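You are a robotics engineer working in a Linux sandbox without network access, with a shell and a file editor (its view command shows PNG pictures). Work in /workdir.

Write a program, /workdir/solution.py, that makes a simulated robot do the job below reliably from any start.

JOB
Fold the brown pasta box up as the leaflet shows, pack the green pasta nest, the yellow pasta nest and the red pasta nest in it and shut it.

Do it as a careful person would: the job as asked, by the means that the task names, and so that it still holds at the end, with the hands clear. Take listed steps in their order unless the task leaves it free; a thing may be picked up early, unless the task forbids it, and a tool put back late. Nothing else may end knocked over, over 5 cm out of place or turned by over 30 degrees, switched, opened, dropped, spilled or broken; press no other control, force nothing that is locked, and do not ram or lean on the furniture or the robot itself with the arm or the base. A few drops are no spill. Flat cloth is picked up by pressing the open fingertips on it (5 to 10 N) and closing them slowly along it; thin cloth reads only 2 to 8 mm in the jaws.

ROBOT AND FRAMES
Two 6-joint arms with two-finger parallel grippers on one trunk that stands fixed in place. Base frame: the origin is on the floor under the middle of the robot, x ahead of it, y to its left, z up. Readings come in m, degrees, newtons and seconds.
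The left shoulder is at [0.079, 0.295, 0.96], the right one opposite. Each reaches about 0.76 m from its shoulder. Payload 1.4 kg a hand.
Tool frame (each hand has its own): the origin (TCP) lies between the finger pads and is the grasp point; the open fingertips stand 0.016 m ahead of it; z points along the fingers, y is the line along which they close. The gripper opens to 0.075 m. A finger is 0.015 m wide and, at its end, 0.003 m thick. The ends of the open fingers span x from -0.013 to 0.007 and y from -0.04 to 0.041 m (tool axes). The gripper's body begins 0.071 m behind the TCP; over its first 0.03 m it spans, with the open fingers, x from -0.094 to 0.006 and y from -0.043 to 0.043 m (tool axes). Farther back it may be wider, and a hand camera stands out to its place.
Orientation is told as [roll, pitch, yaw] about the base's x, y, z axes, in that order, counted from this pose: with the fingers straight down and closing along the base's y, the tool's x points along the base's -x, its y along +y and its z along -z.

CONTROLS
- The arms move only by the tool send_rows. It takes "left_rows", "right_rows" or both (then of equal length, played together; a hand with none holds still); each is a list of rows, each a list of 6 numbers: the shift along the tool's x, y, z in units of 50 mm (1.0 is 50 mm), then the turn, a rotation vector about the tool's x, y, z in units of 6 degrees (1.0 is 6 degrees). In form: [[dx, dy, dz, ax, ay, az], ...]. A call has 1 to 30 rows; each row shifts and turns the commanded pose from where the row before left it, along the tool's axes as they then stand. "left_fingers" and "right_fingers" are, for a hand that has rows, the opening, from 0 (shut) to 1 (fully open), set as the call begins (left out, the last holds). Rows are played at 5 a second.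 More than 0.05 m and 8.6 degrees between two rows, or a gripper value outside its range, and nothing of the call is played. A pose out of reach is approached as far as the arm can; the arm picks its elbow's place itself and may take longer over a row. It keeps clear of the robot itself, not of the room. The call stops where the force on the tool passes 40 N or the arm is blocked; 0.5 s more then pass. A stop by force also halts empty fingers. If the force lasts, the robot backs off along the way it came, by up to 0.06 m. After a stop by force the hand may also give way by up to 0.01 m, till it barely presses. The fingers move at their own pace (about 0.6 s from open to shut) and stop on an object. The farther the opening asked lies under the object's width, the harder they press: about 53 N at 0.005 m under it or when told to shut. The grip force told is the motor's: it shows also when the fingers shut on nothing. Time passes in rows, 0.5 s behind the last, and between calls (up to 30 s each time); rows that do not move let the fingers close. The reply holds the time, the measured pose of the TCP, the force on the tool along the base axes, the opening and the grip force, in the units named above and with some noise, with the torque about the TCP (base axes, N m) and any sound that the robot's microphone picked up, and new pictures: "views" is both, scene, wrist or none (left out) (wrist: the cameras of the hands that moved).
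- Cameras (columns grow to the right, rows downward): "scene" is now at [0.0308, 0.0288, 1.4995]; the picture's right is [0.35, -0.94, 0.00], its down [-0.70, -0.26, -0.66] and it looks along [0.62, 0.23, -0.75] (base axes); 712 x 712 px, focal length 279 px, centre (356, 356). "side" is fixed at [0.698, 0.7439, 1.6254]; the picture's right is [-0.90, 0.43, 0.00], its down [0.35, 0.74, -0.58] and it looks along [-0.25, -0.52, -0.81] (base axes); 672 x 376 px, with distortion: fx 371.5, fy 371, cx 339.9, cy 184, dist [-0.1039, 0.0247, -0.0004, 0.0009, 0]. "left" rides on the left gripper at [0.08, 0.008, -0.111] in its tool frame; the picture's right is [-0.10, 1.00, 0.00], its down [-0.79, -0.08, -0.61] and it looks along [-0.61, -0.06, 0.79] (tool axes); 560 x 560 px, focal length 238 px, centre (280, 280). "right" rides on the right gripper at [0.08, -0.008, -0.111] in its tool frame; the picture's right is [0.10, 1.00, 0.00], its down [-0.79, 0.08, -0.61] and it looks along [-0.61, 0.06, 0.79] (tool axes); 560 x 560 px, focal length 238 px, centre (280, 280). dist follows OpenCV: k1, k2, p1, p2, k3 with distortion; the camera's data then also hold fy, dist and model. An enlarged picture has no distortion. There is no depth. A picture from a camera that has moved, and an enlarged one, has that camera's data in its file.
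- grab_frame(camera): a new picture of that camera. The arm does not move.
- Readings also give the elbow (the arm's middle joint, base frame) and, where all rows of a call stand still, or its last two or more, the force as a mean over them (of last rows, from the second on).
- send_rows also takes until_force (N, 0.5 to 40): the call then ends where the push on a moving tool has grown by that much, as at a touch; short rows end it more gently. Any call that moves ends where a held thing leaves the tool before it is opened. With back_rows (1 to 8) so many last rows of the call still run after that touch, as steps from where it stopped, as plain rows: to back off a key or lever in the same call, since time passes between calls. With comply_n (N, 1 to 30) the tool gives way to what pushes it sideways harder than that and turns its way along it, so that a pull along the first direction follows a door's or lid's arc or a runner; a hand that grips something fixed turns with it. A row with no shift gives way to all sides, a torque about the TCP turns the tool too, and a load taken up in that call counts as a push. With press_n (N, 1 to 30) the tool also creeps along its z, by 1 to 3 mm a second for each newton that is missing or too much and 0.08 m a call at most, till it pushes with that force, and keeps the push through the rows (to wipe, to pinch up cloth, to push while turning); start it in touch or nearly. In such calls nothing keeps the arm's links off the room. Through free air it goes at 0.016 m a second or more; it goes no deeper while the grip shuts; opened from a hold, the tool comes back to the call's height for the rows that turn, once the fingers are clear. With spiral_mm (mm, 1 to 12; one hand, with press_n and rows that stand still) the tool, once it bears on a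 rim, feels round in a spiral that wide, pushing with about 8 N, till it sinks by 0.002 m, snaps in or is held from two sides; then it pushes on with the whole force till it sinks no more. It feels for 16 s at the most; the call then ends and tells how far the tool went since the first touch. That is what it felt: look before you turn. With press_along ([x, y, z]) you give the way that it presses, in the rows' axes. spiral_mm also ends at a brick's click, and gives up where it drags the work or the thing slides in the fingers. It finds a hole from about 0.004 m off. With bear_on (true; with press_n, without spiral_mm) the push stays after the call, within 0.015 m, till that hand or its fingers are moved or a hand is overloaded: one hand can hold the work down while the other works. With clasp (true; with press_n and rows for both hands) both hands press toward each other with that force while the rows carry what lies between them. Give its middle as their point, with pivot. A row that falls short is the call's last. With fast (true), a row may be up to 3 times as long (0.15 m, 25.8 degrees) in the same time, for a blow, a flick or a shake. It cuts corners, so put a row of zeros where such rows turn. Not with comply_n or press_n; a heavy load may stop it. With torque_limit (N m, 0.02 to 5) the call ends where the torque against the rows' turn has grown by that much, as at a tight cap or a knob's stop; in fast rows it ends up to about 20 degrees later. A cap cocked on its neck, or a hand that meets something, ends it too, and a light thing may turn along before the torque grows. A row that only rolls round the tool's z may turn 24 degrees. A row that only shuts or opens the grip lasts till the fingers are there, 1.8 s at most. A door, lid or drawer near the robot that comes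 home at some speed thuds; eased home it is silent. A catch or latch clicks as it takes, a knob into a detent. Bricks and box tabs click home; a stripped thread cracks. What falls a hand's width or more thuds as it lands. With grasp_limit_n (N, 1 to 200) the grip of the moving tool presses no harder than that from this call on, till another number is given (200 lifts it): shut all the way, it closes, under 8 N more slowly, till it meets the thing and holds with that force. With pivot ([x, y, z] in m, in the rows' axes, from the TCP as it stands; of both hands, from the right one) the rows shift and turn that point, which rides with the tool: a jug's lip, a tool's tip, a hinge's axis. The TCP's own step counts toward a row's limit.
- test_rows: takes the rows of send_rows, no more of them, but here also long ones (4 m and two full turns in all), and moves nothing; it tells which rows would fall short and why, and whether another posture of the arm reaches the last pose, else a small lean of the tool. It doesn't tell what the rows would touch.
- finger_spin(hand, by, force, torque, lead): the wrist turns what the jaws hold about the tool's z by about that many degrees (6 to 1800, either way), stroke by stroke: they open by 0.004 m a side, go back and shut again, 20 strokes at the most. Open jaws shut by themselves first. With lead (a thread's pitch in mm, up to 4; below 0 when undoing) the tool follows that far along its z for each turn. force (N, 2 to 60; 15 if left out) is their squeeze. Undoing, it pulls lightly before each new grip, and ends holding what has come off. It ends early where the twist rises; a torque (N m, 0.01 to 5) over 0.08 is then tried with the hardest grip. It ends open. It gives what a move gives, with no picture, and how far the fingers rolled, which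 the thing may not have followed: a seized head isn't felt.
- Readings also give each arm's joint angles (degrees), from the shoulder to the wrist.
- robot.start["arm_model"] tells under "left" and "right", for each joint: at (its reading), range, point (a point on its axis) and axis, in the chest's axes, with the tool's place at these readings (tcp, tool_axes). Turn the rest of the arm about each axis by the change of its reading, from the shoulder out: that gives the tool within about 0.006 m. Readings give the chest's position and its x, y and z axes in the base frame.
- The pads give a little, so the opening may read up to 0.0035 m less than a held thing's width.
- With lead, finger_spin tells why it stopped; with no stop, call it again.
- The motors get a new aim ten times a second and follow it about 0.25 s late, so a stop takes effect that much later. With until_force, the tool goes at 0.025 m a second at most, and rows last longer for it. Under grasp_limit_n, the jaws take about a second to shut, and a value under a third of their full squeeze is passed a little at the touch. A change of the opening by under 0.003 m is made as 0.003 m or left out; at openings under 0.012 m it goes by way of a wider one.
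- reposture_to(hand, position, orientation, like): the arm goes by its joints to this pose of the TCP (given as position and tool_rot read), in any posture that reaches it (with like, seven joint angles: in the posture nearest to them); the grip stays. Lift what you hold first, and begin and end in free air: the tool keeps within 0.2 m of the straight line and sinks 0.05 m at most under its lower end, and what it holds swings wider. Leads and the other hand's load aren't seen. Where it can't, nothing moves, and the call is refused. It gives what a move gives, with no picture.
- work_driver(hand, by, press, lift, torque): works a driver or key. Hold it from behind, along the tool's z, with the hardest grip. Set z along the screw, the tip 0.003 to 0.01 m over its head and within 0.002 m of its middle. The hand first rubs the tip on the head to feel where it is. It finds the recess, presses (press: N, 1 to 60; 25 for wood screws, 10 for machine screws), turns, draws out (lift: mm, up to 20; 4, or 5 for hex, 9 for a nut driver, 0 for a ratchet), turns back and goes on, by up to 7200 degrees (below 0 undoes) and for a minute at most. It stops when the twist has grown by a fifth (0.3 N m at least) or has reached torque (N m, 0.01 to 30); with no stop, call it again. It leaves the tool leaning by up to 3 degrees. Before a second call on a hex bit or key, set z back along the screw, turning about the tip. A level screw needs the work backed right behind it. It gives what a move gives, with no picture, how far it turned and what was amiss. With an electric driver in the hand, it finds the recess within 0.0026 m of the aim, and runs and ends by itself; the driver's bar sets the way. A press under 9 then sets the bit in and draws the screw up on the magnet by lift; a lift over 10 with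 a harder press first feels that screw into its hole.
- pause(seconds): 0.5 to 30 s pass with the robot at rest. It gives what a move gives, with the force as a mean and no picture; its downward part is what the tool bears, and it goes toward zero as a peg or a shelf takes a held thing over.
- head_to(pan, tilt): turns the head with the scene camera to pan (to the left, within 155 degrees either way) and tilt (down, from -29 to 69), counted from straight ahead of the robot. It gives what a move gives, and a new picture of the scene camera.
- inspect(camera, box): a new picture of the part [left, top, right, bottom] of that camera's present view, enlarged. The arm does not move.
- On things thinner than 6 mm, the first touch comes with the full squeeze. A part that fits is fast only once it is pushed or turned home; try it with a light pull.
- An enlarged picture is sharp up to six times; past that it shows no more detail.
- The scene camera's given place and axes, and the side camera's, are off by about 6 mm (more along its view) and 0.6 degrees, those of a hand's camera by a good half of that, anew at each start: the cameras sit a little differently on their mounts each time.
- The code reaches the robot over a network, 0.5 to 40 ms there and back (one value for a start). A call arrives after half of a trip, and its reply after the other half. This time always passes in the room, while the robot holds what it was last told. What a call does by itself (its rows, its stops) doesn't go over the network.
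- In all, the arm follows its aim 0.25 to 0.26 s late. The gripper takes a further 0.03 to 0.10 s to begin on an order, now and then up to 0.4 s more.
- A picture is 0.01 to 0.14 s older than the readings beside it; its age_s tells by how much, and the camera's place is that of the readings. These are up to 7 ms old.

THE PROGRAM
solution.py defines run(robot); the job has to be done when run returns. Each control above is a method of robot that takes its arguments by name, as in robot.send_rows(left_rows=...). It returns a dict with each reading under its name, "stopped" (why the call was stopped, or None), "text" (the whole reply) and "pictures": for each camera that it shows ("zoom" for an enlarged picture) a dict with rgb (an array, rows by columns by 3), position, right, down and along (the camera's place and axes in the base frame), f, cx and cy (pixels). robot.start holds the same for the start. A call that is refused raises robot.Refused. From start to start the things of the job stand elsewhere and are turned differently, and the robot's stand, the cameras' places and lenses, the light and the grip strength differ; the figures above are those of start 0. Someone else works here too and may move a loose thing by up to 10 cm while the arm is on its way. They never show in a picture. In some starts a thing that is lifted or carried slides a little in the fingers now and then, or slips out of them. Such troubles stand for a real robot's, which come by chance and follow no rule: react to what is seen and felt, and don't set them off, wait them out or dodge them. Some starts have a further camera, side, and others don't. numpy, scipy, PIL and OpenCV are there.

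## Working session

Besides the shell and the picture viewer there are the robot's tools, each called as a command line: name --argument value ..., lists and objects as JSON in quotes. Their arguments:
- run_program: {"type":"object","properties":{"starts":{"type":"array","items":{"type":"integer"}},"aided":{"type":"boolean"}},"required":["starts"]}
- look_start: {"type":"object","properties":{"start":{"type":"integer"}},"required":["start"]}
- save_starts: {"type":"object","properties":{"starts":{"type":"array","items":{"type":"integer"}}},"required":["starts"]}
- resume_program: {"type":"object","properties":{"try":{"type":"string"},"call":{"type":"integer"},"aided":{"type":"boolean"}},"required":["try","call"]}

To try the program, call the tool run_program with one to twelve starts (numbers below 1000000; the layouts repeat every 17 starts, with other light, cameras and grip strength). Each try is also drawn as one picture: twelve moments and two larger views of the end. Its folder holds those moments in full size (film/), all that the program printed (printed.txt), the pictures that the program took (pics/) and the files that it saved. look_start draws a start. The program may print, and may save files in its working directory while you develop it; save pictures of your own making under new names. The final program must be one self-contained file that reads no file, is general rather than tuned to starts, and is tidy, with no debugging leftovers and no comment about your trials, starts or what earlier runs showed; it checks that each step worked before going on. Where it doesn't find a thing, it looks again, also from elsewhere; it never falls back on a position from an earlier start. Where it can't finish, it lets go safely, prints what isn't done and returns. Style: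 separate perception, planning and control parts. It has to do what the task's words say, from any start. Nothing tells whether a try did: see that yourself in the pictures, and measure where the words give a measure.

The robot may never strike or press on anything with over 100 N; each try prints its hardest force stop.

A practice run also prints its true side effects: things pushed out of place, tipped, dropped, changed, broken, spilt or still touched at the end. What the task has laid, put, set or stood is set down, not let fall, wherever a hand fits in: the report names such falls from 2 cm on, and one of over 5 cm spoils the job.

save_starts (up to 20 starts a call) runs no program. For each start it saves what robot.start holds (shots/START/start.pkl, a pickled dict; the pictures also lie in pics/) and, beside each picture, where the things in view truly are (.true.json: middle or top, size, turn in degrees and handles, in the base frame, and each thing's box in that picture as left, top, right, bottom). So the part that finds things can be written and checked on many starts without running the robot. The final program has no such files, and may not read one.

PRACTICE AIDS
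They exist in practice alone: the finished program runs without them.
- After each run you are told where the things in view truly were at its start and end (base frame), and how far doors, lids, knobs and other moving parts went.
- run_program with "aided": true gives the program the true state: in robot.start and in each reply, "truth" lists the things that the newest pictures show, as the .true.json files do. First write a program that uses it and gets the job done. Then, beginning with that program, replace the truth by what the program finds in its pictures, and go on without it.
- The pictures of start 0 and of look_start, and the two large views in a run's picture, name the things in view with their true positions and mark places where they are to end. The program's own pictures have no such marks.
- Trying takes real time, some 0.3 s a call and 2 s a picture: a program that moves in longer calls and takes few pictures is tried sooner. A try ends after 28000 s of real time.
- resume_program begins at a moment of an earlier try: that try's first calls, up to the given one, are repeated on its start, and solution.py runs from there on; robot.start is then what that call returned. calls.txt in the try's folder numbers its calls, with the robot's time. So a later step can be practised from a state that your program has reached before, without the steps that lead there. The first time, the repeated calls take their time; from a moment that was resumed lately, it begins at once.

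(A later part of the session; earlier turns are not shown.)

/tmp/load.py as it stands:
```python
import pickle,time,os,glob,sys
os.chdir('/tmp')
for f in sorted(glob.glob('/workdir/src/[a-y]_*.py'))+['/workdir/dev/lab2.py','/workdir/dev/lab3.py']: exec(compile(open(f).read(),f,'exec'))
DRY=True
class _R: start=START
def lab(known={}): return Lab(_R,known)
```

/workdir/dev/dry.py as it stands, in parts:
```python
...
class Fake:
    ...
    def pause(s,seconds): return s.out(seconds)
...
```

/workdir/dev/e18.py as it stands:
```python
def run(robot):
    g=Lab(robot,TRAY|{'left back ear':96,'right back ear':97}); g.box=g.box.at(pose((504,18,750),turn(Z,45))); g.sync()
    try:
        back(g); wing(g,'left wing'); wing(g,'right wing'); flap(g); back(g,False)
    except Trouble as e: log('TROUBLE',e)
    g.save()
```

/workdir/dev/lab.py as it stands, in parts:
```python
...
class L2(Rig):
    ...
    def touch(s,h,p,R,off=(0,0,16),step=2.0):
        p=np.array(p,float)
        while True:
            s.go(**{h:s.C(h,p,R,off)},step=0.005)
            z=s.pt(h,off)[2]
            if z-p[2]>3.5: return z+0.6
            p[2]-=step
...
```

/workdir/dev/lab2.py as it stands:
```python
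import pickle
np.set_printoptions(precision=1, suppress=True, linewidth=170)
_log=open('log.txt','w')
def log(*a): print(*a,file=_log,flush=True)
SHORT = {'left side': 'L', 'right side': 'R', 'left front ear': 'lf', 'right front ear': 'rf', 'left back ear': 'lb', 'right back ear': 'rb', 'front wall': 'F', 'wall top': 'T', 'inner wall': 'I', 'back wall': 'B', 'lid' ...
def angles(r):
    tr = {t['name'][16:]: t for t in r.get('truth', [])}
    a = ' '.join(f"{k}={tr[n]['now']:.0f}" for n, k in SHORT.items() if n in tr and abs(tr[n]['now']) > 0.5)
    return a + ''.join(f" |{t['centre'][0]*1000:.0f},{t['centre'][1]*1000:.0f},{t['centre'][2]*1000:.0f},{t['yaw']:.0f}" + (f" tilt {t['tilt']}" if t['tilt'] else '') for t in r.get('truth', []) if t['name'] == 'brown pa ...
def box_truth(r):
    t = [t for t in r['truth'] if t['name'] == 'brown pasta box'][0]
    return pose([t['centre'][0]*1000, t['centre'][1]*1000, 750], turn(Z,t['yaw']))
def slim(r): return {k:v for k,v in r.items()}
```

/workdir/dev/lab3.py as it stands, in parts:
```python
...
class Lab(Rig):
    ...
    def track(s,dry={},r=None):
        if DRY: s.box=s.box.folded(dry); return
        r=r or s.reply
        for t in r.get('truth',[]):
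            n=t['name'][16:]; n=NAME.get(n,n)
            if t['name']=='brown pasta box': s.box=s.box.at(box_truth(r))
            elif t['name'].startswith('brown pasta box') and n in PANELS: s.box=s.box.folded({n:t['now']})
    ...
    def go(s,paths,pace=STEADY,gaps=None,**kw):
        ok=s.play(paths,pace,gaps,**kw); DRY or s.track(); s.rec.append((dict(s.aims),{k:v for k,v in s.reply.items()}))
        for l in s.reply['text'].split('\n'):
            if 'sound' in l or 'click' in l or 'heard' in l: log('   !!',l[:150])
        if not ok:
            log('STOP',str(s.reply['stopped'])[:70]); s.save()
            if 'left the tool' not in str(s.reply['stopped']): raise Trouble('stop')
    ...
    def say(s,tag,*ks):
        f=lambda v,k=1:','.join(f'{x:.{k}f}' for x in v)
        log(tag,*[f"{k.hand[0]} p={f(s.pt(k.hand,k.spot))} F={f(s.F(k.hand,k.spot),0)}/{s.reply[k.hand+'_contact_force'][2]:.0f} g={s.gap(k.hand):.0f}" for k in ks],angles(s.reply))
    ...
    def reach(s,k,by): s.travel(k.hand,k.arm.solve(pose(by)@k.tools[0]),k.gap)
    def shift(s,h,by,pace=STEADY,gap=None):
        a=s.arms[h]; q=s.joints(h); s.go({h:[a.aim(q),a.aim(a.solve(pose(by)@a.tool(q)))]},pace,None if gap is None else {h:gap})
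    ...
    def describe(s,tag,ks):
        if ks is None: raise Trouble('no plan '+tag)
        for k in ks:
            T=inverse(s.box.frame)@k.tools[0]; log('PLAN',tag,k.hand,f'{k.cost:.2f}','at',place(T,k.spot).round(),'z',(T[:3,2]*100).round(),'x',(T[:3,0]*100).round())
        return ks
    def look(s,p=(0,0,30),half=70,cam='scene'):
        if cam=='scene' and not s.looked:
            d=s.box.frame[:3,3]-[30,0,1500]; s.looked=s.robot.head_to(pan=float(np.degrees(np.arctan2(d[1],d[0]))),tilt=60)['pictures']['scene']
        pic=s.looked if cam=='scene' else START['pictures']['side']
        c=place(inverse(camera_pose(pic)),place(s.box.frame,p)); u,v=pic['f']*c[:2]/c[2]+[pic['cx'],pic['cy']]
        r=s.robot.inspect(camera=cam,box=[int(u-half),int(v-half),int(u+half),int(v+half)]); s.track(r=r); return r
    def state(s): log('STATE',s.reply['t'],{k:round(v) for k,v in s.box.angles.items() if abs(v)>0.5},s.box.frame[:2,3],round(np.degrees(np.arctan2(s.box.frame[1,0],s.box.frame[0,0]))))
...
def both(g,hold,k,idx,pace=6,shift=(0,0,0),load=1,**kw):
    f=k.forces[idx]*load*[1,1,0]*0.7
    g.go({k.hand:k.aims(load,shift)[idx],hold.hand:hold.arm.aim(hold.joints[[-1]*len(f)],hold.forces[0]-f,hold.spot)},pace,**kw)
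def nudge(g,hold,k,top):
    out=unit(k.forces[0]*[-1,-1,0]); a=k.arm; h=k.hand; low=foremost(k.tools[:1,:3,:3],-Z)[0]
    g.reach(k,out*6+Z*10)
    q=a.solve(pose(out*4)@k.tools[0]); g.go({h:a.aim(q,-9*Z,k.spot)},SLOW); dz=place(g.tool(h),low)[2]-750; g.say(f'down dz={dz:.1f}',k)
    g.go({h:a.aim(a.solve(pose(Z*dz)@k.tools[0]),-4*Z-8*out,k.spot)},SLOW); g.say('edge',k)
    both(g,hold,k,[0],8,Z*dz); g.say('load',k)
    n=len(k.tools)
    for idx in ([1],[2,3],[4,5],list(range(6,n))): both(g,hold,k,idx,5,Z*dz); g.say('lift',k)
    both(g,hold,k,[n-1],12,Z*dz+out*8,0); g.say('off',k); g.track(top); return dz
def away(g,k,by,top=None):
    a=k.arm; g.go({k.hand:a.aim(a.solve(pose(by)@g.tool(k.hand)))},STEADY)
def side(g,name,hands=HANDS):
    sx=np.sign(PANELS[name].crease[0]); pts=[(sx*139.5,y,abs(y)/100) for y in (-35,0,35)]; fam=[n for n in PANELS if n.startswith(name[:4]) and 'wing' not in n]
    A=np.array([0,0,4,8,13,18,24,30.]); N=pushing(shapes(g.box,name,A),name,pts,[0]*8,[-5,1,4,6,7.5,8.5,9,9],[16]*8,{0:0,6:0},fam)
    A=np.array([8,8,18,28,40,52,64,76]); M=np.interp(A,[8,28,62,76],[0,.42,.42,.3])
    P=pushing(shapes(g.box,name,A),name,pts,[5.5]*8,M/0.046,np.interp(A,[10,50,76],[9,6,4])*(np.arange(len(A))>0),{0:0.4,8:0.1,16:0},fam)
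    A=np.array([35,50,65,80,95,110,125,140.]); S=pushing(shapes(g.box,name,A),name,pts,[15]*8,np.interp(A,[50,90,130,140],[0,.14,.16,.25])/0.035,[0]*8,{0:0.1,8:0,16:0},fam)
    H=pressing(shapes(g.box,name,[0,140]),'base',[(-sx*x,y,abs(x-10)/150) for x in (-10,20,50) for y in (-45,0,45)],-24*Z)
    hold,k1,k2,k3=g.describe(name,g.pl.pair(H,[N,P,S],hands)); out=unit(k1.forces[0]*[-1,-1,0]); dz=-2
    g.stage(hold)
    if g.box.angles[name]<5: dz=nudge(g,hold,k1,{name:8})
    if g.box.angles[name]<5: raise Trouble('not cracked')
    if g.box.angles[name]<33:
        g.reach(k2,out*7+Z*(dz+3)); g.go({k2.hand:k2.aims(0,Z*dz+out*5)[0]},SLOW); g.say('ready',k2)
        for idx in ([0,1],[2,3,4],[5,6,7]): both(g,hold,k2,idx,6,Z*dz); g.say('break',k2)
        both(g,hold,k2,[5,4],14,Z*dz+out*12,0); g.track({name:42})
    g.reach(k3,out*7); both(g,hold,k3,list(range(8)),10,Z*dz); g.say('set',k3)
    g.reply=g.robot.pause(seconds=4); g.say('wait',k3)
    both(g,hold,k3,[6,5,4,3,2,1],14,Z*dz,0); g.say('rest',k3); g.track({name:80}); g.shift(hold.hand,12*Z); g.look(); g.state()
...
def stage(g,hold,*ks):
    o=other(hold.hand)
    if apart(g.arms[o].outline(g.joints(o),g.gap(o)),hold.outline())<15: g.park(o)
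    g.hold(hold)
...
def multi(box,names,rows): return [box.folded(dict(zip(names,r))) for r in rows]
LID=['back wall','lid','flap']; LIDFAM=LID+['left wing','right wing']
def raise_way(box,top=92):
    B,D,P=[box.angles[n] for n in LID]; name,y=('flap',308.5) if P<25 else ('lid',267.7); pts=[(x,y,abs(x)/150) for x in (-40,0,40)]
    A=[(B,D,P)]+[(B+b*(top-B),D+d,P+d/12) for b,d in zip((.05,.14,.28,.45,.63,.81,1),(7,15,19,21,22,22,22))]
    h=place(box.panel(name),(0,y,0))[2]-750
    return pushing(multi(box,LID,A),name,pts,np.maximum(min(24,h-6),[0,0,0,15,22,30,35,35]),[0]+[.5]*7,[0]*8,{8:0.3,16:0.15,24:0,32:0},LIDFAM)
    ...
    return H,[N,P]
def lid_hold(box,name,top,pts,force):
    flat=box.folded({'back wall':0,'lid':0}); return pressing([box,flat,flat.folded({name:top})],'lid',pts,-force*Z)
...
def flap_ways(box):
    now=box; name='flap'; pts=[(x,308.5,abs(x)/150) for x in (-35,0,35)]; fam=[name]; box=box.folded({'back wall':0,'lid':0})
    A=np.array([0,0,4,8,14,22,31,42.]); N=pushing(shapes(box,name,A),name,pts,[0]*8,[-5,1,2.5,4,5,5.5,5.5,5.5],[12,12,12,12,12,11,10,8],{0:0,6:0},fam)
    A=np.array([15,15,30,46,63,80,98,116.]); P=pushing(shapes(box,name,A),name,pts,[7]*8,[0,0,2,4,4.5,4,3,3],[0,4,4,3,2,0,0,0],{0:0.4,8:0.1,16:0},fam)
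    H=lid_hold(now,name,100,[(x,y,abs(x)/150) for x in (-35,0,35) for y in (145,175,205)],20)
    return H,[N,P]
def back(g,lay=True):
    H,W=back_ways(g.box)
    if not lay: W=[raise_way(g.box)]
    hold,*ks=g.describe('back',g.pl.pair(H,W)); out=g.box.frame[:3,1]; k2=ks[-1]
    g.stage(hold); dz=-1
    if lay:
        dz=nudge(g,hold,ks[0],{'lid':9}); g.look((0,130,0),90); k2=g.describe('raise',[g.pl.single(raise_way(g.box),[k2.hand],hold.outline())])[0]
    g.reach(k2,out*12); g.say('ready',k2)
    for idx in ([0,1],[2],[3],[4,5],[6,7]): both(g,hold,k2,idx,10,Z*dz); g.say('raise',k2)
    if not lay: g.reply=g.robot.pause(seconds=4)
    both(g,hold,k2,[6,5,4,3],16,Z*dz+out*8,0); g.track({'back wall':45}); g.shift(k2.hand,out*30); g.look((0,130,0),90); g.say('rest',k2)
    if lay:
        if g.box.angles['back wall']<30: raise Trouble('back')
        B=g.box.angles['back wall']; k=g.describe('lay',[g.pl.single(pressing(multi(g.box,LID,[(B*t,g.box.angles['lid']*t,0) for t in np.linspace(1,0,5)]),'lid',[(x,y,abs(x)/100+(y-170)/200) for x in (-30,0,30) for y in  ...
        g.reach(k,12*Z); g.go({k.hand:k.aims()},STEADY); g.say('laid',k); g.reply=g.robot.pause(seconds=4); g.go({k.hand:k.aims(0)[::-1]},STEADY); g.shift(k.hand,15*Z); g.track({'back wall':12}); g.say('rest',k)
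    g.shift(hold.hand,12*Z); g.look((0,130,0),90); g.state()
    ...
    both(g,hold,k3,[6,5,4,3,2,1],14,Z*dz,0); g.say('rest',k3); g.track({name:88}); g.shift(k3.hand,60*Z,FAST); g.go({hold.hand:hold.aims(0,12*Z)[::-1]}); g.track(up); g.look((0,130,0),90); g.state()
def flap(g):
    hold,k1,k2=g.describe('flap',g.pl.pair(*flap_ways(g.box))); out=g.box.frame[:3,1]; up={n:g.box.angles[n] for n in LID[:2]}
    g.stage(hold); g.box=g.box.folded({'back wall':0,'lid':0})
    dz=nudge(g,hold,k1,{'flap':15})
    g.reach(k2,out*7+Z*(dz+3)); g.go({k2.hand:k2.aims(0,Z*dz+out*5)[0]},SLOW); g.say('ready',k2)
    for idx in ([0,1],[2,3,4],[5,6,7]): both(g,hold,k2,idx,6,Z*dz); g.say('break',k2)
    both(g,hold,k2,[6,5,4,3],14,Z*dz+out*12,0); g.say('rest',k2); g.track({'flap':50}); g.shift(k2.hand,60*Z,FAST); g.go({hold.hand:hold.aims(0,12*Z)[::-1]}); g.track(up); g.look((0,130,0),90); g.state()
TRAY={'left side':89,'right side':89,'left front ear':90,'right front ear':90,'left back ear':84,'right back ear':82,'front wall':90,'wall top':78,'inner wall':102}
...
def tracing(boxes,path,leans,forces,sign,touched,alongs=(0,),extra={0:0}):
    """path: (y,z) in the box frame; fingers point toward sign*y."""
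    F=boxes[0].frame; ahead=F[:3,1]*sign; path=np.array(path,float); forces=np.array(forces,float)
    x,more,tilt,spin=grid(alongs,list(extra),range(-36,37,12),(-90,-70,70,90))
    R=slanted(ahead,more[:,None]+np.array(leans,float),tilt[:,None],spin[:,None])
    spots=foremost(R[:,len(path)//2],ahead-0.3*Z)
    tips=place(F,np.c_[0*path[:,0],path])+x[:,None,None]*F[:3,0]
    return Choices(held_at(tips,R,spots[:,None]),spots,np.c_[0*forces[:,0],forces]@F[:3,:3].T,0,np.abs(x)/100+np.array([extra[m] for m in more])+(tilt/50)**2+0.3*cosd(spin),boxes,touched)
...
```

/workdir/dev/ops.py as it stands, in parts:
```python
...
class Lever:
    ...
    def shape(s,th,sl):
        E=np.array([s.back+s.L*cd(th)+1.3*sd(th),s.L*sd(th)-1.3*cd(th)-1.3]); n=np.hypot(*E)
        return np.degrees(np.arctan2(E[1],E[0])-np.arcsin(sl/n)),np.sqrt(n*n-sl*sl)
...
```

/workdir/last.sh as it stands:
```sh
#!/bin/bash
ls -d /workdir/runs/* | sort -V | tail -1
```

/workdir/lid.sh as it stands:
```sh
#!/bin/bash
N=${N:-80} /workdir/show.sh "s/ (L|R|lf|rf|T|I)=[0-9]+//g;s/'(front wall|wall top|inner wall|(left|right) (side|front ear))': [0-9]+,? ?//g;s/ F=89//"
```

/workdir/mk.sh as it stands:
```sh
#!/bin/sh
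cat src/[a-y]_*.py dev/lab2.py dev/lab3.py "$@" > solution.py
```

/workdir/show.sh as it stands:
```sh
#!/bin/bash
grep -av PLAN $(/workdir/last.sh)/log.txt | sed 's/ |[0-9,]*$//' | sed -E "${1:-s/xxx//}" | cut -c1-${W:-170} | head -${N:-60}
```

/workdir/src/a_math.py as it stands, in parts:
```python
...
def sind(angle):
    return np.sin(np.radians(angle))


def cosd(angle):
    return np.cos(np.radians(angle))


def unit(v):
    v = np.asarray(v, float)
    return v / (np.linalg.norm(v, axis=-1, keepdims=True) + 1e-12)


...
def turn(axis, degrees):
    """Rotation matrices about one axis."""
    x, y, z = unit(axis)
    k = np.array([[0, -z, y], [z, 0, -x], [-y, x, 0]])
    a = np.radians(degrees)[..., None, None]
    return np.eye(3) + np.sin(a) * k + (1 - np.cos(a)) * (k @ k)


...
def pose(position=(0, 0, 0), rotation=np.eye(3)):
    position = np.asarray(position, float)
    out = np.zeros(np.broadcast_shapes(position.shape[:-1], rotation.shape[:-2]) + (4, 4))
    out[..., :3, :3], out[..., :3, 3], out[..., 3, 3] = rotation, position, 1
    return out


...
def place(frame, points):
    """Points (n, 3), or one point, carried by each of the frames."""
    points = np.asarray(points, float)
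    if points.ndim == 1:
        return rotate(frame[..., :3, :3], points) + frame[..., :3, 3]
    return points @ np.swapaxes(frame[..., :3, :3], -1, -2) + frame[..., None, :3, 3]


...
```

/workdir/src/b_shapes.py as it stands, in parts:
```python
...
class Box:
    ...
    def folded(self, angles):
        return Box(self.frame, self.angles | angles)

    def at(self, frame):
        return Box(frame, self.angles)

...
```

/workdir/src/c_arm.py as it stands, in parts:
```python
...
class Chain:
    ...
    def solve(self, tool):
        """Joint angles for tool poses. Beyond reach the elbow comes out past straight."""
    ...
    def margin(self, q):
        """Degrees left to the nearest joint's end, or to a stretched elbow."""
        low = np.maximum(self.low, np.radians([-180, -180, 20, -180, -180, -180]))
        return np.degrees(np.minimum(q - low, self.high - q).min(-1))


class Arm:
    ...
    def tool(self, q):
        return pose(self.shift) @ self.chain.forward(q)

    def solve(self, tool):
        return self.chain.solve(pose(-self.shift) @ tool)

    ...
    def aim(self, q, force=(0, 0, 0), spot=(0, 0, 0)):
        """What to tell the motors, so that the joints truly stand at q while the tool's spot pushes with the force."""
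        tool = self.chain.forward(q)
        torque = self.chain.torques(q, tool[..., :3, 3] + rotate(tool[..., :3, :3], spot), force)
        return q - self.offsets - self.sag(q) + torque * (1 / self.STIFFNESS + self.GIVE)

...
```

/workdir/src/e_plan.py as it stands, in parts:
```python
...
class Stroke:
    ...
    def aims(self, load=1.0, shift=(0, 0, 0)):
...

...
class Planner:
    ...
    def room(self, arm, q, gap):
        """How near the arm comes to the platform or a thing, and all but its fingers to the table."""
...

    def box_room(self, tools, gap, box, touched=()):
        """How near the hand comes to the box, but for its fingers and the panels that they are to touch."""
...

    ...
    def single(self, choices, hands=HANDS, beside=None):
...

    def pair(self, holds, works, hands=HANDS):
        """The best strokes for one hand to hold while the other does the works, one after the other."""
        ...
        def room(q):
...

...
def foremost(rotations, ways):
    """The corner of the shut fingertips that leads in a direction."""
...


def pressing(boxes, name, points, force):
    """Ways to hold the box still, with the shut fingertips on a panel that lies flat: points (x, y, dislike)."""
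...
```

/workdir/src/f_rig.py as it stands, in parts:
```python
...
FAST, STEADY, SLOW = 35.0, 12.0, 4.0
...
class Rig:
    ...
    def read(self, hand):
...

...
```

```bash
cd /workdir && python3 - <<'E'
s=open('dev/lab3.py').read()
a=s.index("def raise_way("); b=s.index("def lid_hold(")
s=s[:a]+'''def polar_way(box,rows):
    """rows: r, phi, lean, force along the arc, force inward, B, D"""
    r,phi,lean,ft,fr,B,D=np.array(rows,float).T; out=np.c_[cosd(phi),sind(phi)]; up=np.c_[-sind(phi),cosd(phi)]
    return tracing(multi(box,LID[:2],zip(B,D)),out*r[:,None]+[76.5,0],lean,up*ft[:,None]-out*fr[:,None],-1,LIDFAM,(-30,0,30))
def back_ways(box):
    if box.angles['flap']<25: W=polar_way(box,[(232,0,0,-5,9,0,0),(232,0,0,.5,9,0,0),(232,2,2,1,9,1,1),(232,6,8,1.2,8,3,4),(231,12,18,1.2,7,6,8),(226,18,29,1,4,9,17),(216,25,37,1,1,12,28),(200,35,41,.5,0,14,44),(182,47,41,.5,0,24,48),(168,60,40,.5,0,30,50),(170,76,34,.5,0,44,44),(175,92,26,.5,0,60,42),(181,108,18,.5,0,77,42),(187,122,10,.5,0,90,42)])
    else: W=polar_way(box,[(178,8,30,0,0,8,8),(176,18,36,.5,0,12,18),(168,28,41,.5,0,16,32),(152,40,41,.5,0,20,46),(135,54,41,.5,0,28,48),(132,68,36,.5,0,40,42),(137,86,28,.5,0,58,40),(143,104,20,.5,0,76,40),(150,119,12,.5,0,90,40)])
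    H=pressing([box,box.folded({'back wall':90,'lid':42})],'base',[(x,y,abs(x)/150) for x in (-30,0,30) for y in (-40,-25)],-16*Z)
    return H,[W]
'''+s[b:]
a=s.index("def back(g"); b=s.index("    if lay:\n        if g.box")
s=s[:a]+'''def back(g,lay=True):
    hold,k2=g.describe('back',g.pl.pair(*back_ways(g.box))); out=g.box.frame[:3,1]; n=len(k2.tools)
    g.stage(hold); dz=-1
    if lay: dz=touch(g,hold,k2)
    else: g.reach(k2,out*25); g.say('ready',k2)
    for idx in ([1,2,3],[4,5],[6,7],[8,9],[10,11],[12,13]) if lay else ([0,1],[2,3],[4,5],[6,7],[8]): both(g,hold,k2,idx,8 if idx[0]<5 else 12,Z*dz); g.say('raise',k2)
    if not lay: g.reply=g.robot.pause(seconds=4)
    both(g,hold,k2,[n-2,n-3,n-4,n-5],16,Z*dz+out*10,0); g.track({'back wall':45,'lid':20}); g.shift(k2.hand,out*40); g.look((0,130,0),90); g.say('rest',k2)
'''+s[b:]
a=s.index("def nudge("); b=s.index("def away(")
s=s[:a]+'''def touch(g,hold,k):
    out=unit(k.forces[0]*[-1,-1,0]); a=k.arm; h=k.hand; low=foremost(k.tools[:1,:3,:3],-Z)[0]
    g.reach(k,out*6+Z*10)
    q=a.solve(pose(out*4)@k.tools[0]); g.go({h:a.aim(q,-9*Z,k.spot)},SLOW); dz=place(g.tool(h),low)[2]-750; g.say(f'down dz={dz:.1f}',k)
    g.go({h:a.aim(a.solve(pose(Z*dz)@k.tools[0]),-4*Z-8*out,k.spot)},SLOW); g.say('edge',k)
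    both(g,hold,k,[0],8,Z*dz); g.say('load',k); return dz
def nudge(g,hold,k,top):
    out=unit(k.forces[0]*[-1,-1,0]); dz=touch(g,hold,k); n=len(k.tools)
    for idx in ([1],[2,3],[4,5],list(range(6,n))): both(g,hold,k,idx,5,Z*dz); g.say('lift',k)
    both(g,hold,k,[n-1],12,Z*dz+out*8,0); g.say('off',k); g.track(top); return dz
'''+s[b:]
open('dev/lab3.py','w').write(s)
E
./mk.sh dev/e18.py && python3 dev/dry.py rest; grep -a "PLAN\|TROUBLE\|ROUTE" /tmp/log.txt | grep -v "wing\|flap" | cut -c1-150
```

```text
last: TROUBLE no plan back
dry t 2.0
TROUBLE no plan back
```

```bash
cd /workdir && cat > /tmp/t4.py <<'E'
exec(open('/tmp/load.py').read())
g=lab(TRAY|{'left back ear':96,'right back ear':97})
def why(C,hand):
    a=g.arms[hand]; q=a.solve(C.tools); m=a.chain.margin(q); ok=m.min(1)>4
    print(hand,'margin ok',ok.sum(),'of',len(ok),'best per step',m.max(0).round())
    if not ok.any(): return
    i=np.flatnonzero(ok); room=g.pl.room(a,q[i],C.gap); br=np.array([g.pl.box_room(C.tools[i,s],C.gap,C.boxes[s],C.touched) for s in range(q.shape[1])]).T
    j=np.argmax(np.minimum(room.min(1)-12,br.min(1)-1.5)); print(' room',room[j].round(),'\n box',br[j].round(),'\n margin',m[i[j]].round())
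    j=np.argmax(room.min(1)); print(' best room',room[j].round())
for xy in ((504,18),(540,-20)):
    b=g.box.at(pose((*xy,750),turn(Z,45))); H,[W]=back_ways(b); why(W,'left'); print(g.pl.single(H,['right']) is not None)
E
python3 /tmp/t4.py
```

```text
left margin ok 6 of 84 best per step [52. 52. 52. 51. 49. 47. 45. 44. 50. 53. 57. 50. 41. 20.]
 room [55. 55. 53. 47. 39. 35. 45. 70. 95. 96. 96. 92. 81. 49.] 
 box [14. 14. 14. 14. 14. 23. 35. 37. 37. 25. 15. 11. 15. 13.] 
 margin [27. 27. 26. 22. 16. 11. 10. 14. 23. 29. 27. 26. 24.  6.]
 best room [55. 55. 53. 47. 39. 35. 45. 70. 95. 96. 96. 92. 81. 49.]
True
left margin ok 0 of 84 best per step [57. 57. 56. 54. 54. 51. 47. 50. 53. 57. 53. 45. 26. 14.]
True
```

```bash
cd /workdir && python3 - <<'E'
s=open('dev/lab3.py').read()
s=s.replace("(170,76,34,","(170,76,38,").replace("(175,92,26,","(175,92,35,").replace("(181,108,18,","(181,108,32,").replace("(187,122,10,","(187,122,30,").replace("(132,68,36,","(132,68,38,").replace("(137,86,28,","(137,86,35,").replace("(143,104,20,","(143,104,32,").replace("(150,119,12,","(150,119,30,")
open('dev/lab3.py','w').write(s)
E
./mk.sh dev/e18.py && python3 dev/dry.py rest; grep -a "PLAN\|TROUBLE\|ROUTE" /tmp/log.txt | grep -v "wing\|flap" | cut -c1-150
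```

```text
last: STATE 186.00000000000014 {'front wall': 90, 'wall top': 92, 'inner wall': 87, 'back wall': 45, 'lid'
dry t 186.00000000000014
PLAN back right 0.38 at [  0. -40.   3.] z [ 47.  13. -87.] x [-78.  52. -34.]
PLAN back left 0.06 at [ -0. 308.   0.] z [-21.   0. -98.] x [-98.  -0.  21.]
PLAN lay left 0.10 at [  0. 129.  77.] z [ 21.  21. -96.] x [-98.   2. -21.]
PLAN back right 0.82 at [ -0. -40.   3.] z [ 45.  45. -77.] x [-88.  12. -45.]
PLAN back left 0.23 at [ -0. 253.  25.] z [ 21. -49. -85.] x [-92. -39.   0.]
```

resume_program --try "runs/035_start9" --call 302 --aided true

```text
start 9: the program ran to its end; ended at 625 s after 18 calls; force stops 0; side effects: pasta box is still touched; pasta box roll is still touched; picture: runs/037_start9/film.png
truly, at the start (base frame, m): brown pasta box middle [0.392, 0.069, 0.751], turned 45.0 degrees; green pasta nest middle [0.655, -0.325, 0.771], turned 47.0 degrees; brown pasta box inside top [0.391, 0.07, 0.753], turned 45.0 degrees; yellow pasta nest middle [0.589, -0.264, 0.771], turned 97.0 degrees; red pasta nest middle [0.523, -0.202, 0.771], turned 147.0 degrees; brown pasta box left back ear middle [0.24, 0.058, 0.751], turned to 0.0 degrees (shut 90.0, open 0.0); brown pasta box left side middle [0.31, -0.013, 0.751], turned to 0.0 degrees (shut 90.0, open 0.0); brown pasta box back wall middle [0.321, 0.14, 0.751], turned to -0.0 degrees (shut 90.0, open 0.0); brown pasta box left lid wing middle [0.177, 0.135, 0.751], turned to 0.0 degrees (shut 90.0, open 0.0); brown pasta box lid middle [0.253, 0.208, 0.751], turned to 0.0 degrees (shut 90.0, open 0.0); brown pasta box left front ear middle [0.383, -0.085, 0.751], turned to -0.0 degrees (shut 90.0, open 0.0); brown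 pasta box front wall middle [0.464, -0.002, 0.751], turned to -0.0 degrees (shut 90.0, open 0.0); pasta board middle [0.589, -0.264, 0.754], turned 47.0 degrees; brown pasta box right back ear middle [0.403, 0.221, 0.751], turned to 0.0 degrees (shut 90.0, open 0.0); brown pasta box wall top middle [0.483, -0.022, 0.751], turned to -0.0 degrees (shut 90.0, open 0.0); brown pasta box lid flap middle [0.189, 0.272, 0.751], turned to 0.0 degrees (shut 90.0, open 0.0)
truly, at the end (base frame, m): brown pasta box middle [0.507, 0.016, 0.751], turned 45.0 degrees; green pasta nest middle [0.655, -0.325, 0.771], turned 47.0 degrees; brown pasta box inside top [0.506, 0.017, 0.753], turned 45.0 degrees; yellow pasta nest middle [0.589, -0.264, 0.771], turned 97.0 degrees; red pasta nest middle [0.523, -0.202, 0.771], turned 147.0 degrees; brown pasta box inner wall middle [0.557, -0.034, 0.776], turned to 87.4 degrees (shut 90.0, open 0.0); brown pasta box front wall middle [0.562, -0.039, 0.776], turned to 89.3 degrees (shut 90.0, open 0.0); brown pasta box wall top middle [0.559, -0.036, 0.799], turned to 91.8 degrees (shut 90.0, open 0.0); brown pasta box left front ear middle [0.515, -0.08, 0.776], turned to 89.6 degrees (shut 90.0, open 0.0); brown pasta box left side middle [0.442, -0.049, 0.776], turned to 89.4 degrees (shut 90.0, open 0.0); brown pasta box right side middle [0.572, 0.08, 0.776], turned to 89.4 degrees (shut 90.0, open 0.0); brown pasta box left back ear middle [0.412, 0.02, 0.776], turned to 95.9 degrees (shut 90.0, open 0.0); brown pasta box right back ear middle [0.504, 0.111, 0.776], turned to 96.8 degrees (shut 90.0, open 0.0); brown pasta box back wall middle [0.436, 0.087, 0.752], turned to 0.1 degrees (shut 90.0, open 0.0); brown pasta box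 lid middle [0.369, 0.155, 0.752], turned to -0.2 degrees (shut 90.0, open 0.0); brown pasta box lid flap middle [0.305, 0.219, 0.752], turned to 1.0 degrees (shut 90.0, open 0.0)
truly, parts that move: brown pasta box left back ear turns from 90 (shut) to 0 (open) degrees: 0 at the start, 0 to 96 on the way, 95.9 at the end; brown pasta box left side turns from 90 (shut) to 0 (open) degrees: 0 at the start, 0 to 89.4 on the way, 89.4 at the end; brown pasta box back wall turns from 90 (shut) to 0 (open) degrees: -0 at the start, -1.4 to 2.9 on the way, 0.1 at the end; brown pasta box left lid wing turns from 90 (shut) to 0 (open) degrees: 0 at the start, 0 to 0.7 on the way, 0.7 at the end; brown pasta box lid turns from 90 (shut) to 0 (open) degrees: 0 at the start, -0.6 to 3.7 on the way, -0.2 at the end; brown pasta box left front ear turns from 90 (shut) to 0 (open) degrees: -0 at the start, -0 to 89.6 on the way, 89.6 at the end; brown pasta box front wall turns from 90 (shut) to 0 (open) degrees: -0 at the start, -0 to 89.4 on the way, 89.3 at the end; brown pasta box right back ear turns from 90 (shut) to 0 (open) degrees: 0 at the start, 0 to 96.8 on the way, 96.8 at the end
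```

```bash
cd /workdir && ./lid.sh | sed -E 's/ (lb|rb)=9[5-7]//g;s/ g=0//' | grep -v "^\(edge\|load\|wait\|down\)"; tail -1 $(./last.sh)/calls.txt
```

```text
hold r p=-1.3,-35.8,-1.0 F=-2,-1,-13/16 B=-1 D=-1 |504,18,753,45 tilt 1
raise l p=2.2,307.7,22.5 F=-0,-7,3/-3 B=3 D=4
raise l p=2.4,294.7,67.3 F=-1,-5,-1/-2 P=1 rw=1
raise l p=-0.8,244.1,113.1 F=0,-1,0/-1 P=1 lw=1
raise l p=-1.5,162.2,148.4 F=-0,-1,-1/-0 lw=1 rw=1
raise l p=-2.0,74.1,175.4 F=-0,1,-1/-1 lw=1 rw=1
raise l p=0.5,-18.2,159.6 F=-1,-0,-3/-1 lw=1 rw=1
rest l p=1.1,212.1,141.0 F=-0,1,1/-1 P=1 lw=1
TROUBLE back
320 625.4 s inspect
```

```bash
cd /workdir
python3 - <<'E'
s=open('dev/lab3.py').read()
a=s.index("    if box.angles['flap']<25: W="); b=s.index("    else: W=polar_way")
s=s[:a]+"    if box.angles['flap']<35: W=polar_way(box,[(224,.7,28,0,0,0,0),(223,6,31,.7,0,3,4),(220,14,36,.7,0,7,11),(212,24,40,.7,0,12,26),(197,35,41,.5,0,14,44),(180,47,41,.5,0,24,48),(166,60,40,.5,0,30,50),(168,76,38,.5,0,44,44),(173,92,35,.5,0,60,42),(179,108,32,.5,0,77,42),(185,122,30,.5,0,90,42)])\n"+s[b:]
s=s.replace("    if lay: dz=touch(g,hold,k2)\n    else: g.reach(k2,out*25); g.say('ready',k2)\n","    g.reach(k2,out*20+Z*3); g.go({k2.hand:k2.aims(0,out*15+dz*Z)[0]},SLOW); g.say('ready',k2)\n")
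s=s.replace("([1,2,3],[4,5],[6,7],[8,9],[10,11],[12,13]) if lay","([0],[1],[2],[3],[4],[5,6],[7,8],[9,10]) if lay")
a=s.index("def flap(g):"); b=s.index("TRAY={")
s=s[:a]+'''def flap(g,first):
    H,W=flap_ways(g.box); hold,k2=g.describe('flap',g.pl.pair(H,W[:1] if first else W[1:])); out=g.box.frame[:3,1]; up={n:g.box.angles[n] for n in LID[:2]}
    g.stage(hold); g.box=g.box.folded({'back wall':0,'lid':0}); dz=-2
    if first: nudge(g,hold,k2,{'flap':18})
    else:
        g.reach(k2,out*7+Z*(dz+3)); g.go({k2.hand:k2.aims(0,Z*dz+out*5)[0]},SLOW); g.say('ready',k2)
        for idx in ([0,1],[2,3,4],[5,6,7]): both(g,hold,k2,idx,6,Z*dz); g.say('break',k2)
        both(g,hold,k2,[6,5,4,3],14,Z*dz+out*12,0); g.say('rest',k2); g.track({'flap':60})
    g.shift(k2.hand,40*Z,FAST); g.go({hold.hand:hold.aims(0,12*Z)[::-1]}); g.track(up); g.look((0,130,0),90); g.state()
'''+s[b:]
s=s.replace("A=np.array([0,0,4,8,14,22,31,42.]); N=","A=np.array([0,0,4,8,15,24,35,48.]); N=").replace("[12,12,12,12,12,11,10,8],{0:0,6:0},fam)","[14,14,14,14,14,13,11,8],{0:0,6:0},fam)")
open('dev/lab3.py','w').write(s)
E
sed -i "s/        back(g); wing(g,'left wing'); wing(g,'right wing'); flap(g); back/        flap(g,True); back(g); wing(g,'left wing'); wing(g,'right wing'); flap(g,False); back/" dev/e18.py
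./mk.sh dev/e18.py && python3 dev/dry.py rest; grep -a "PLAN\|TROUBLE\|ROUTE" /tmp/log.txt | grep -v "wing\|flap" | cut -c1-150
```

```text
last: STATE 194.5000000000001 {'front wall': 90, 'wall top': 92, 'inner wall': 87, 'back wall': 45, 'lid':
dry t 194.5000000000001
PLAN back right 0.82 at [ -0. -40.   3.] z [ 45.  45. -77.] x [-88.  12. -45.]
PLAN back left 0.16 at [  0. 300.   3.] z [-21. -46. -86.] x [-92. -21.  33.]
PLAN lay left 0.10 at [  0. 129.  77.] z [ 21.  21. -96.] x [-98.   2. -21.]
PLAN back right 0.82 at [ -0. -40.   3.] z [ 45.  45. -77.] x [-88.  12. -45.]
PLAN back left 0.06 at [  0. 253.  25.] z [  0. -50. -87.] x [-100.   -0.    0.]
```

```bash
cd /workdir && ls src dev runs | head -120 && wc -l src/*.py dev/lab*.py dev/e1[0-9].py
```

```text
dev:
base.py
dry.py
e1.py
e10.py
e11.py
e12.py
e13.py
e14.py
e15.py
e16.py
e17.py
e18.py
e2.py
e3.py
e4.py
e5.py
e6.py
e7.py
e8.py
e9.py
grid.py
kin.py
lab.py
lab2.py
lab3.py
ops.py
vis0.py

runs:
002_start3
003_start3
004_start3
005_start9
006_start9
007_start9
008_start9
009_start9
010_start9
011_start9
012_start9
013_start9
014_start9
015_start9
016_start9
017_start9
018_start9
019_start9
020_start9
021_start9
022_start9
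023_start9
024_start9
025_start9
026_start9
027_start9
028_start9
029_start9
030_start9
031_start9
032_start9
033_start9
034_start9
035_start9
036_start9
037_start9

src:
a_math.py
b_shapes.py
c_arm.py
e_plan.py
f_rig.py
  118 src/a_math.py
  160 src/b_shapes.py
  138 src/c_arm.py
  284 src/e_plan.py
   72 src/f_rig.py
   50 dev/lab.py
   13 dev/lab2.py
  226 dev/lab3.py
   22 dev/e10.py
   18 dev/e11.py
   17 dev/e12.py
   12 dev/e13.py
    7 dev/e14.py
    9 dev/e15.py
   26 dev/e16.py
   18 dev/e17.py
    6 dev/e18.py
 1196 total
```

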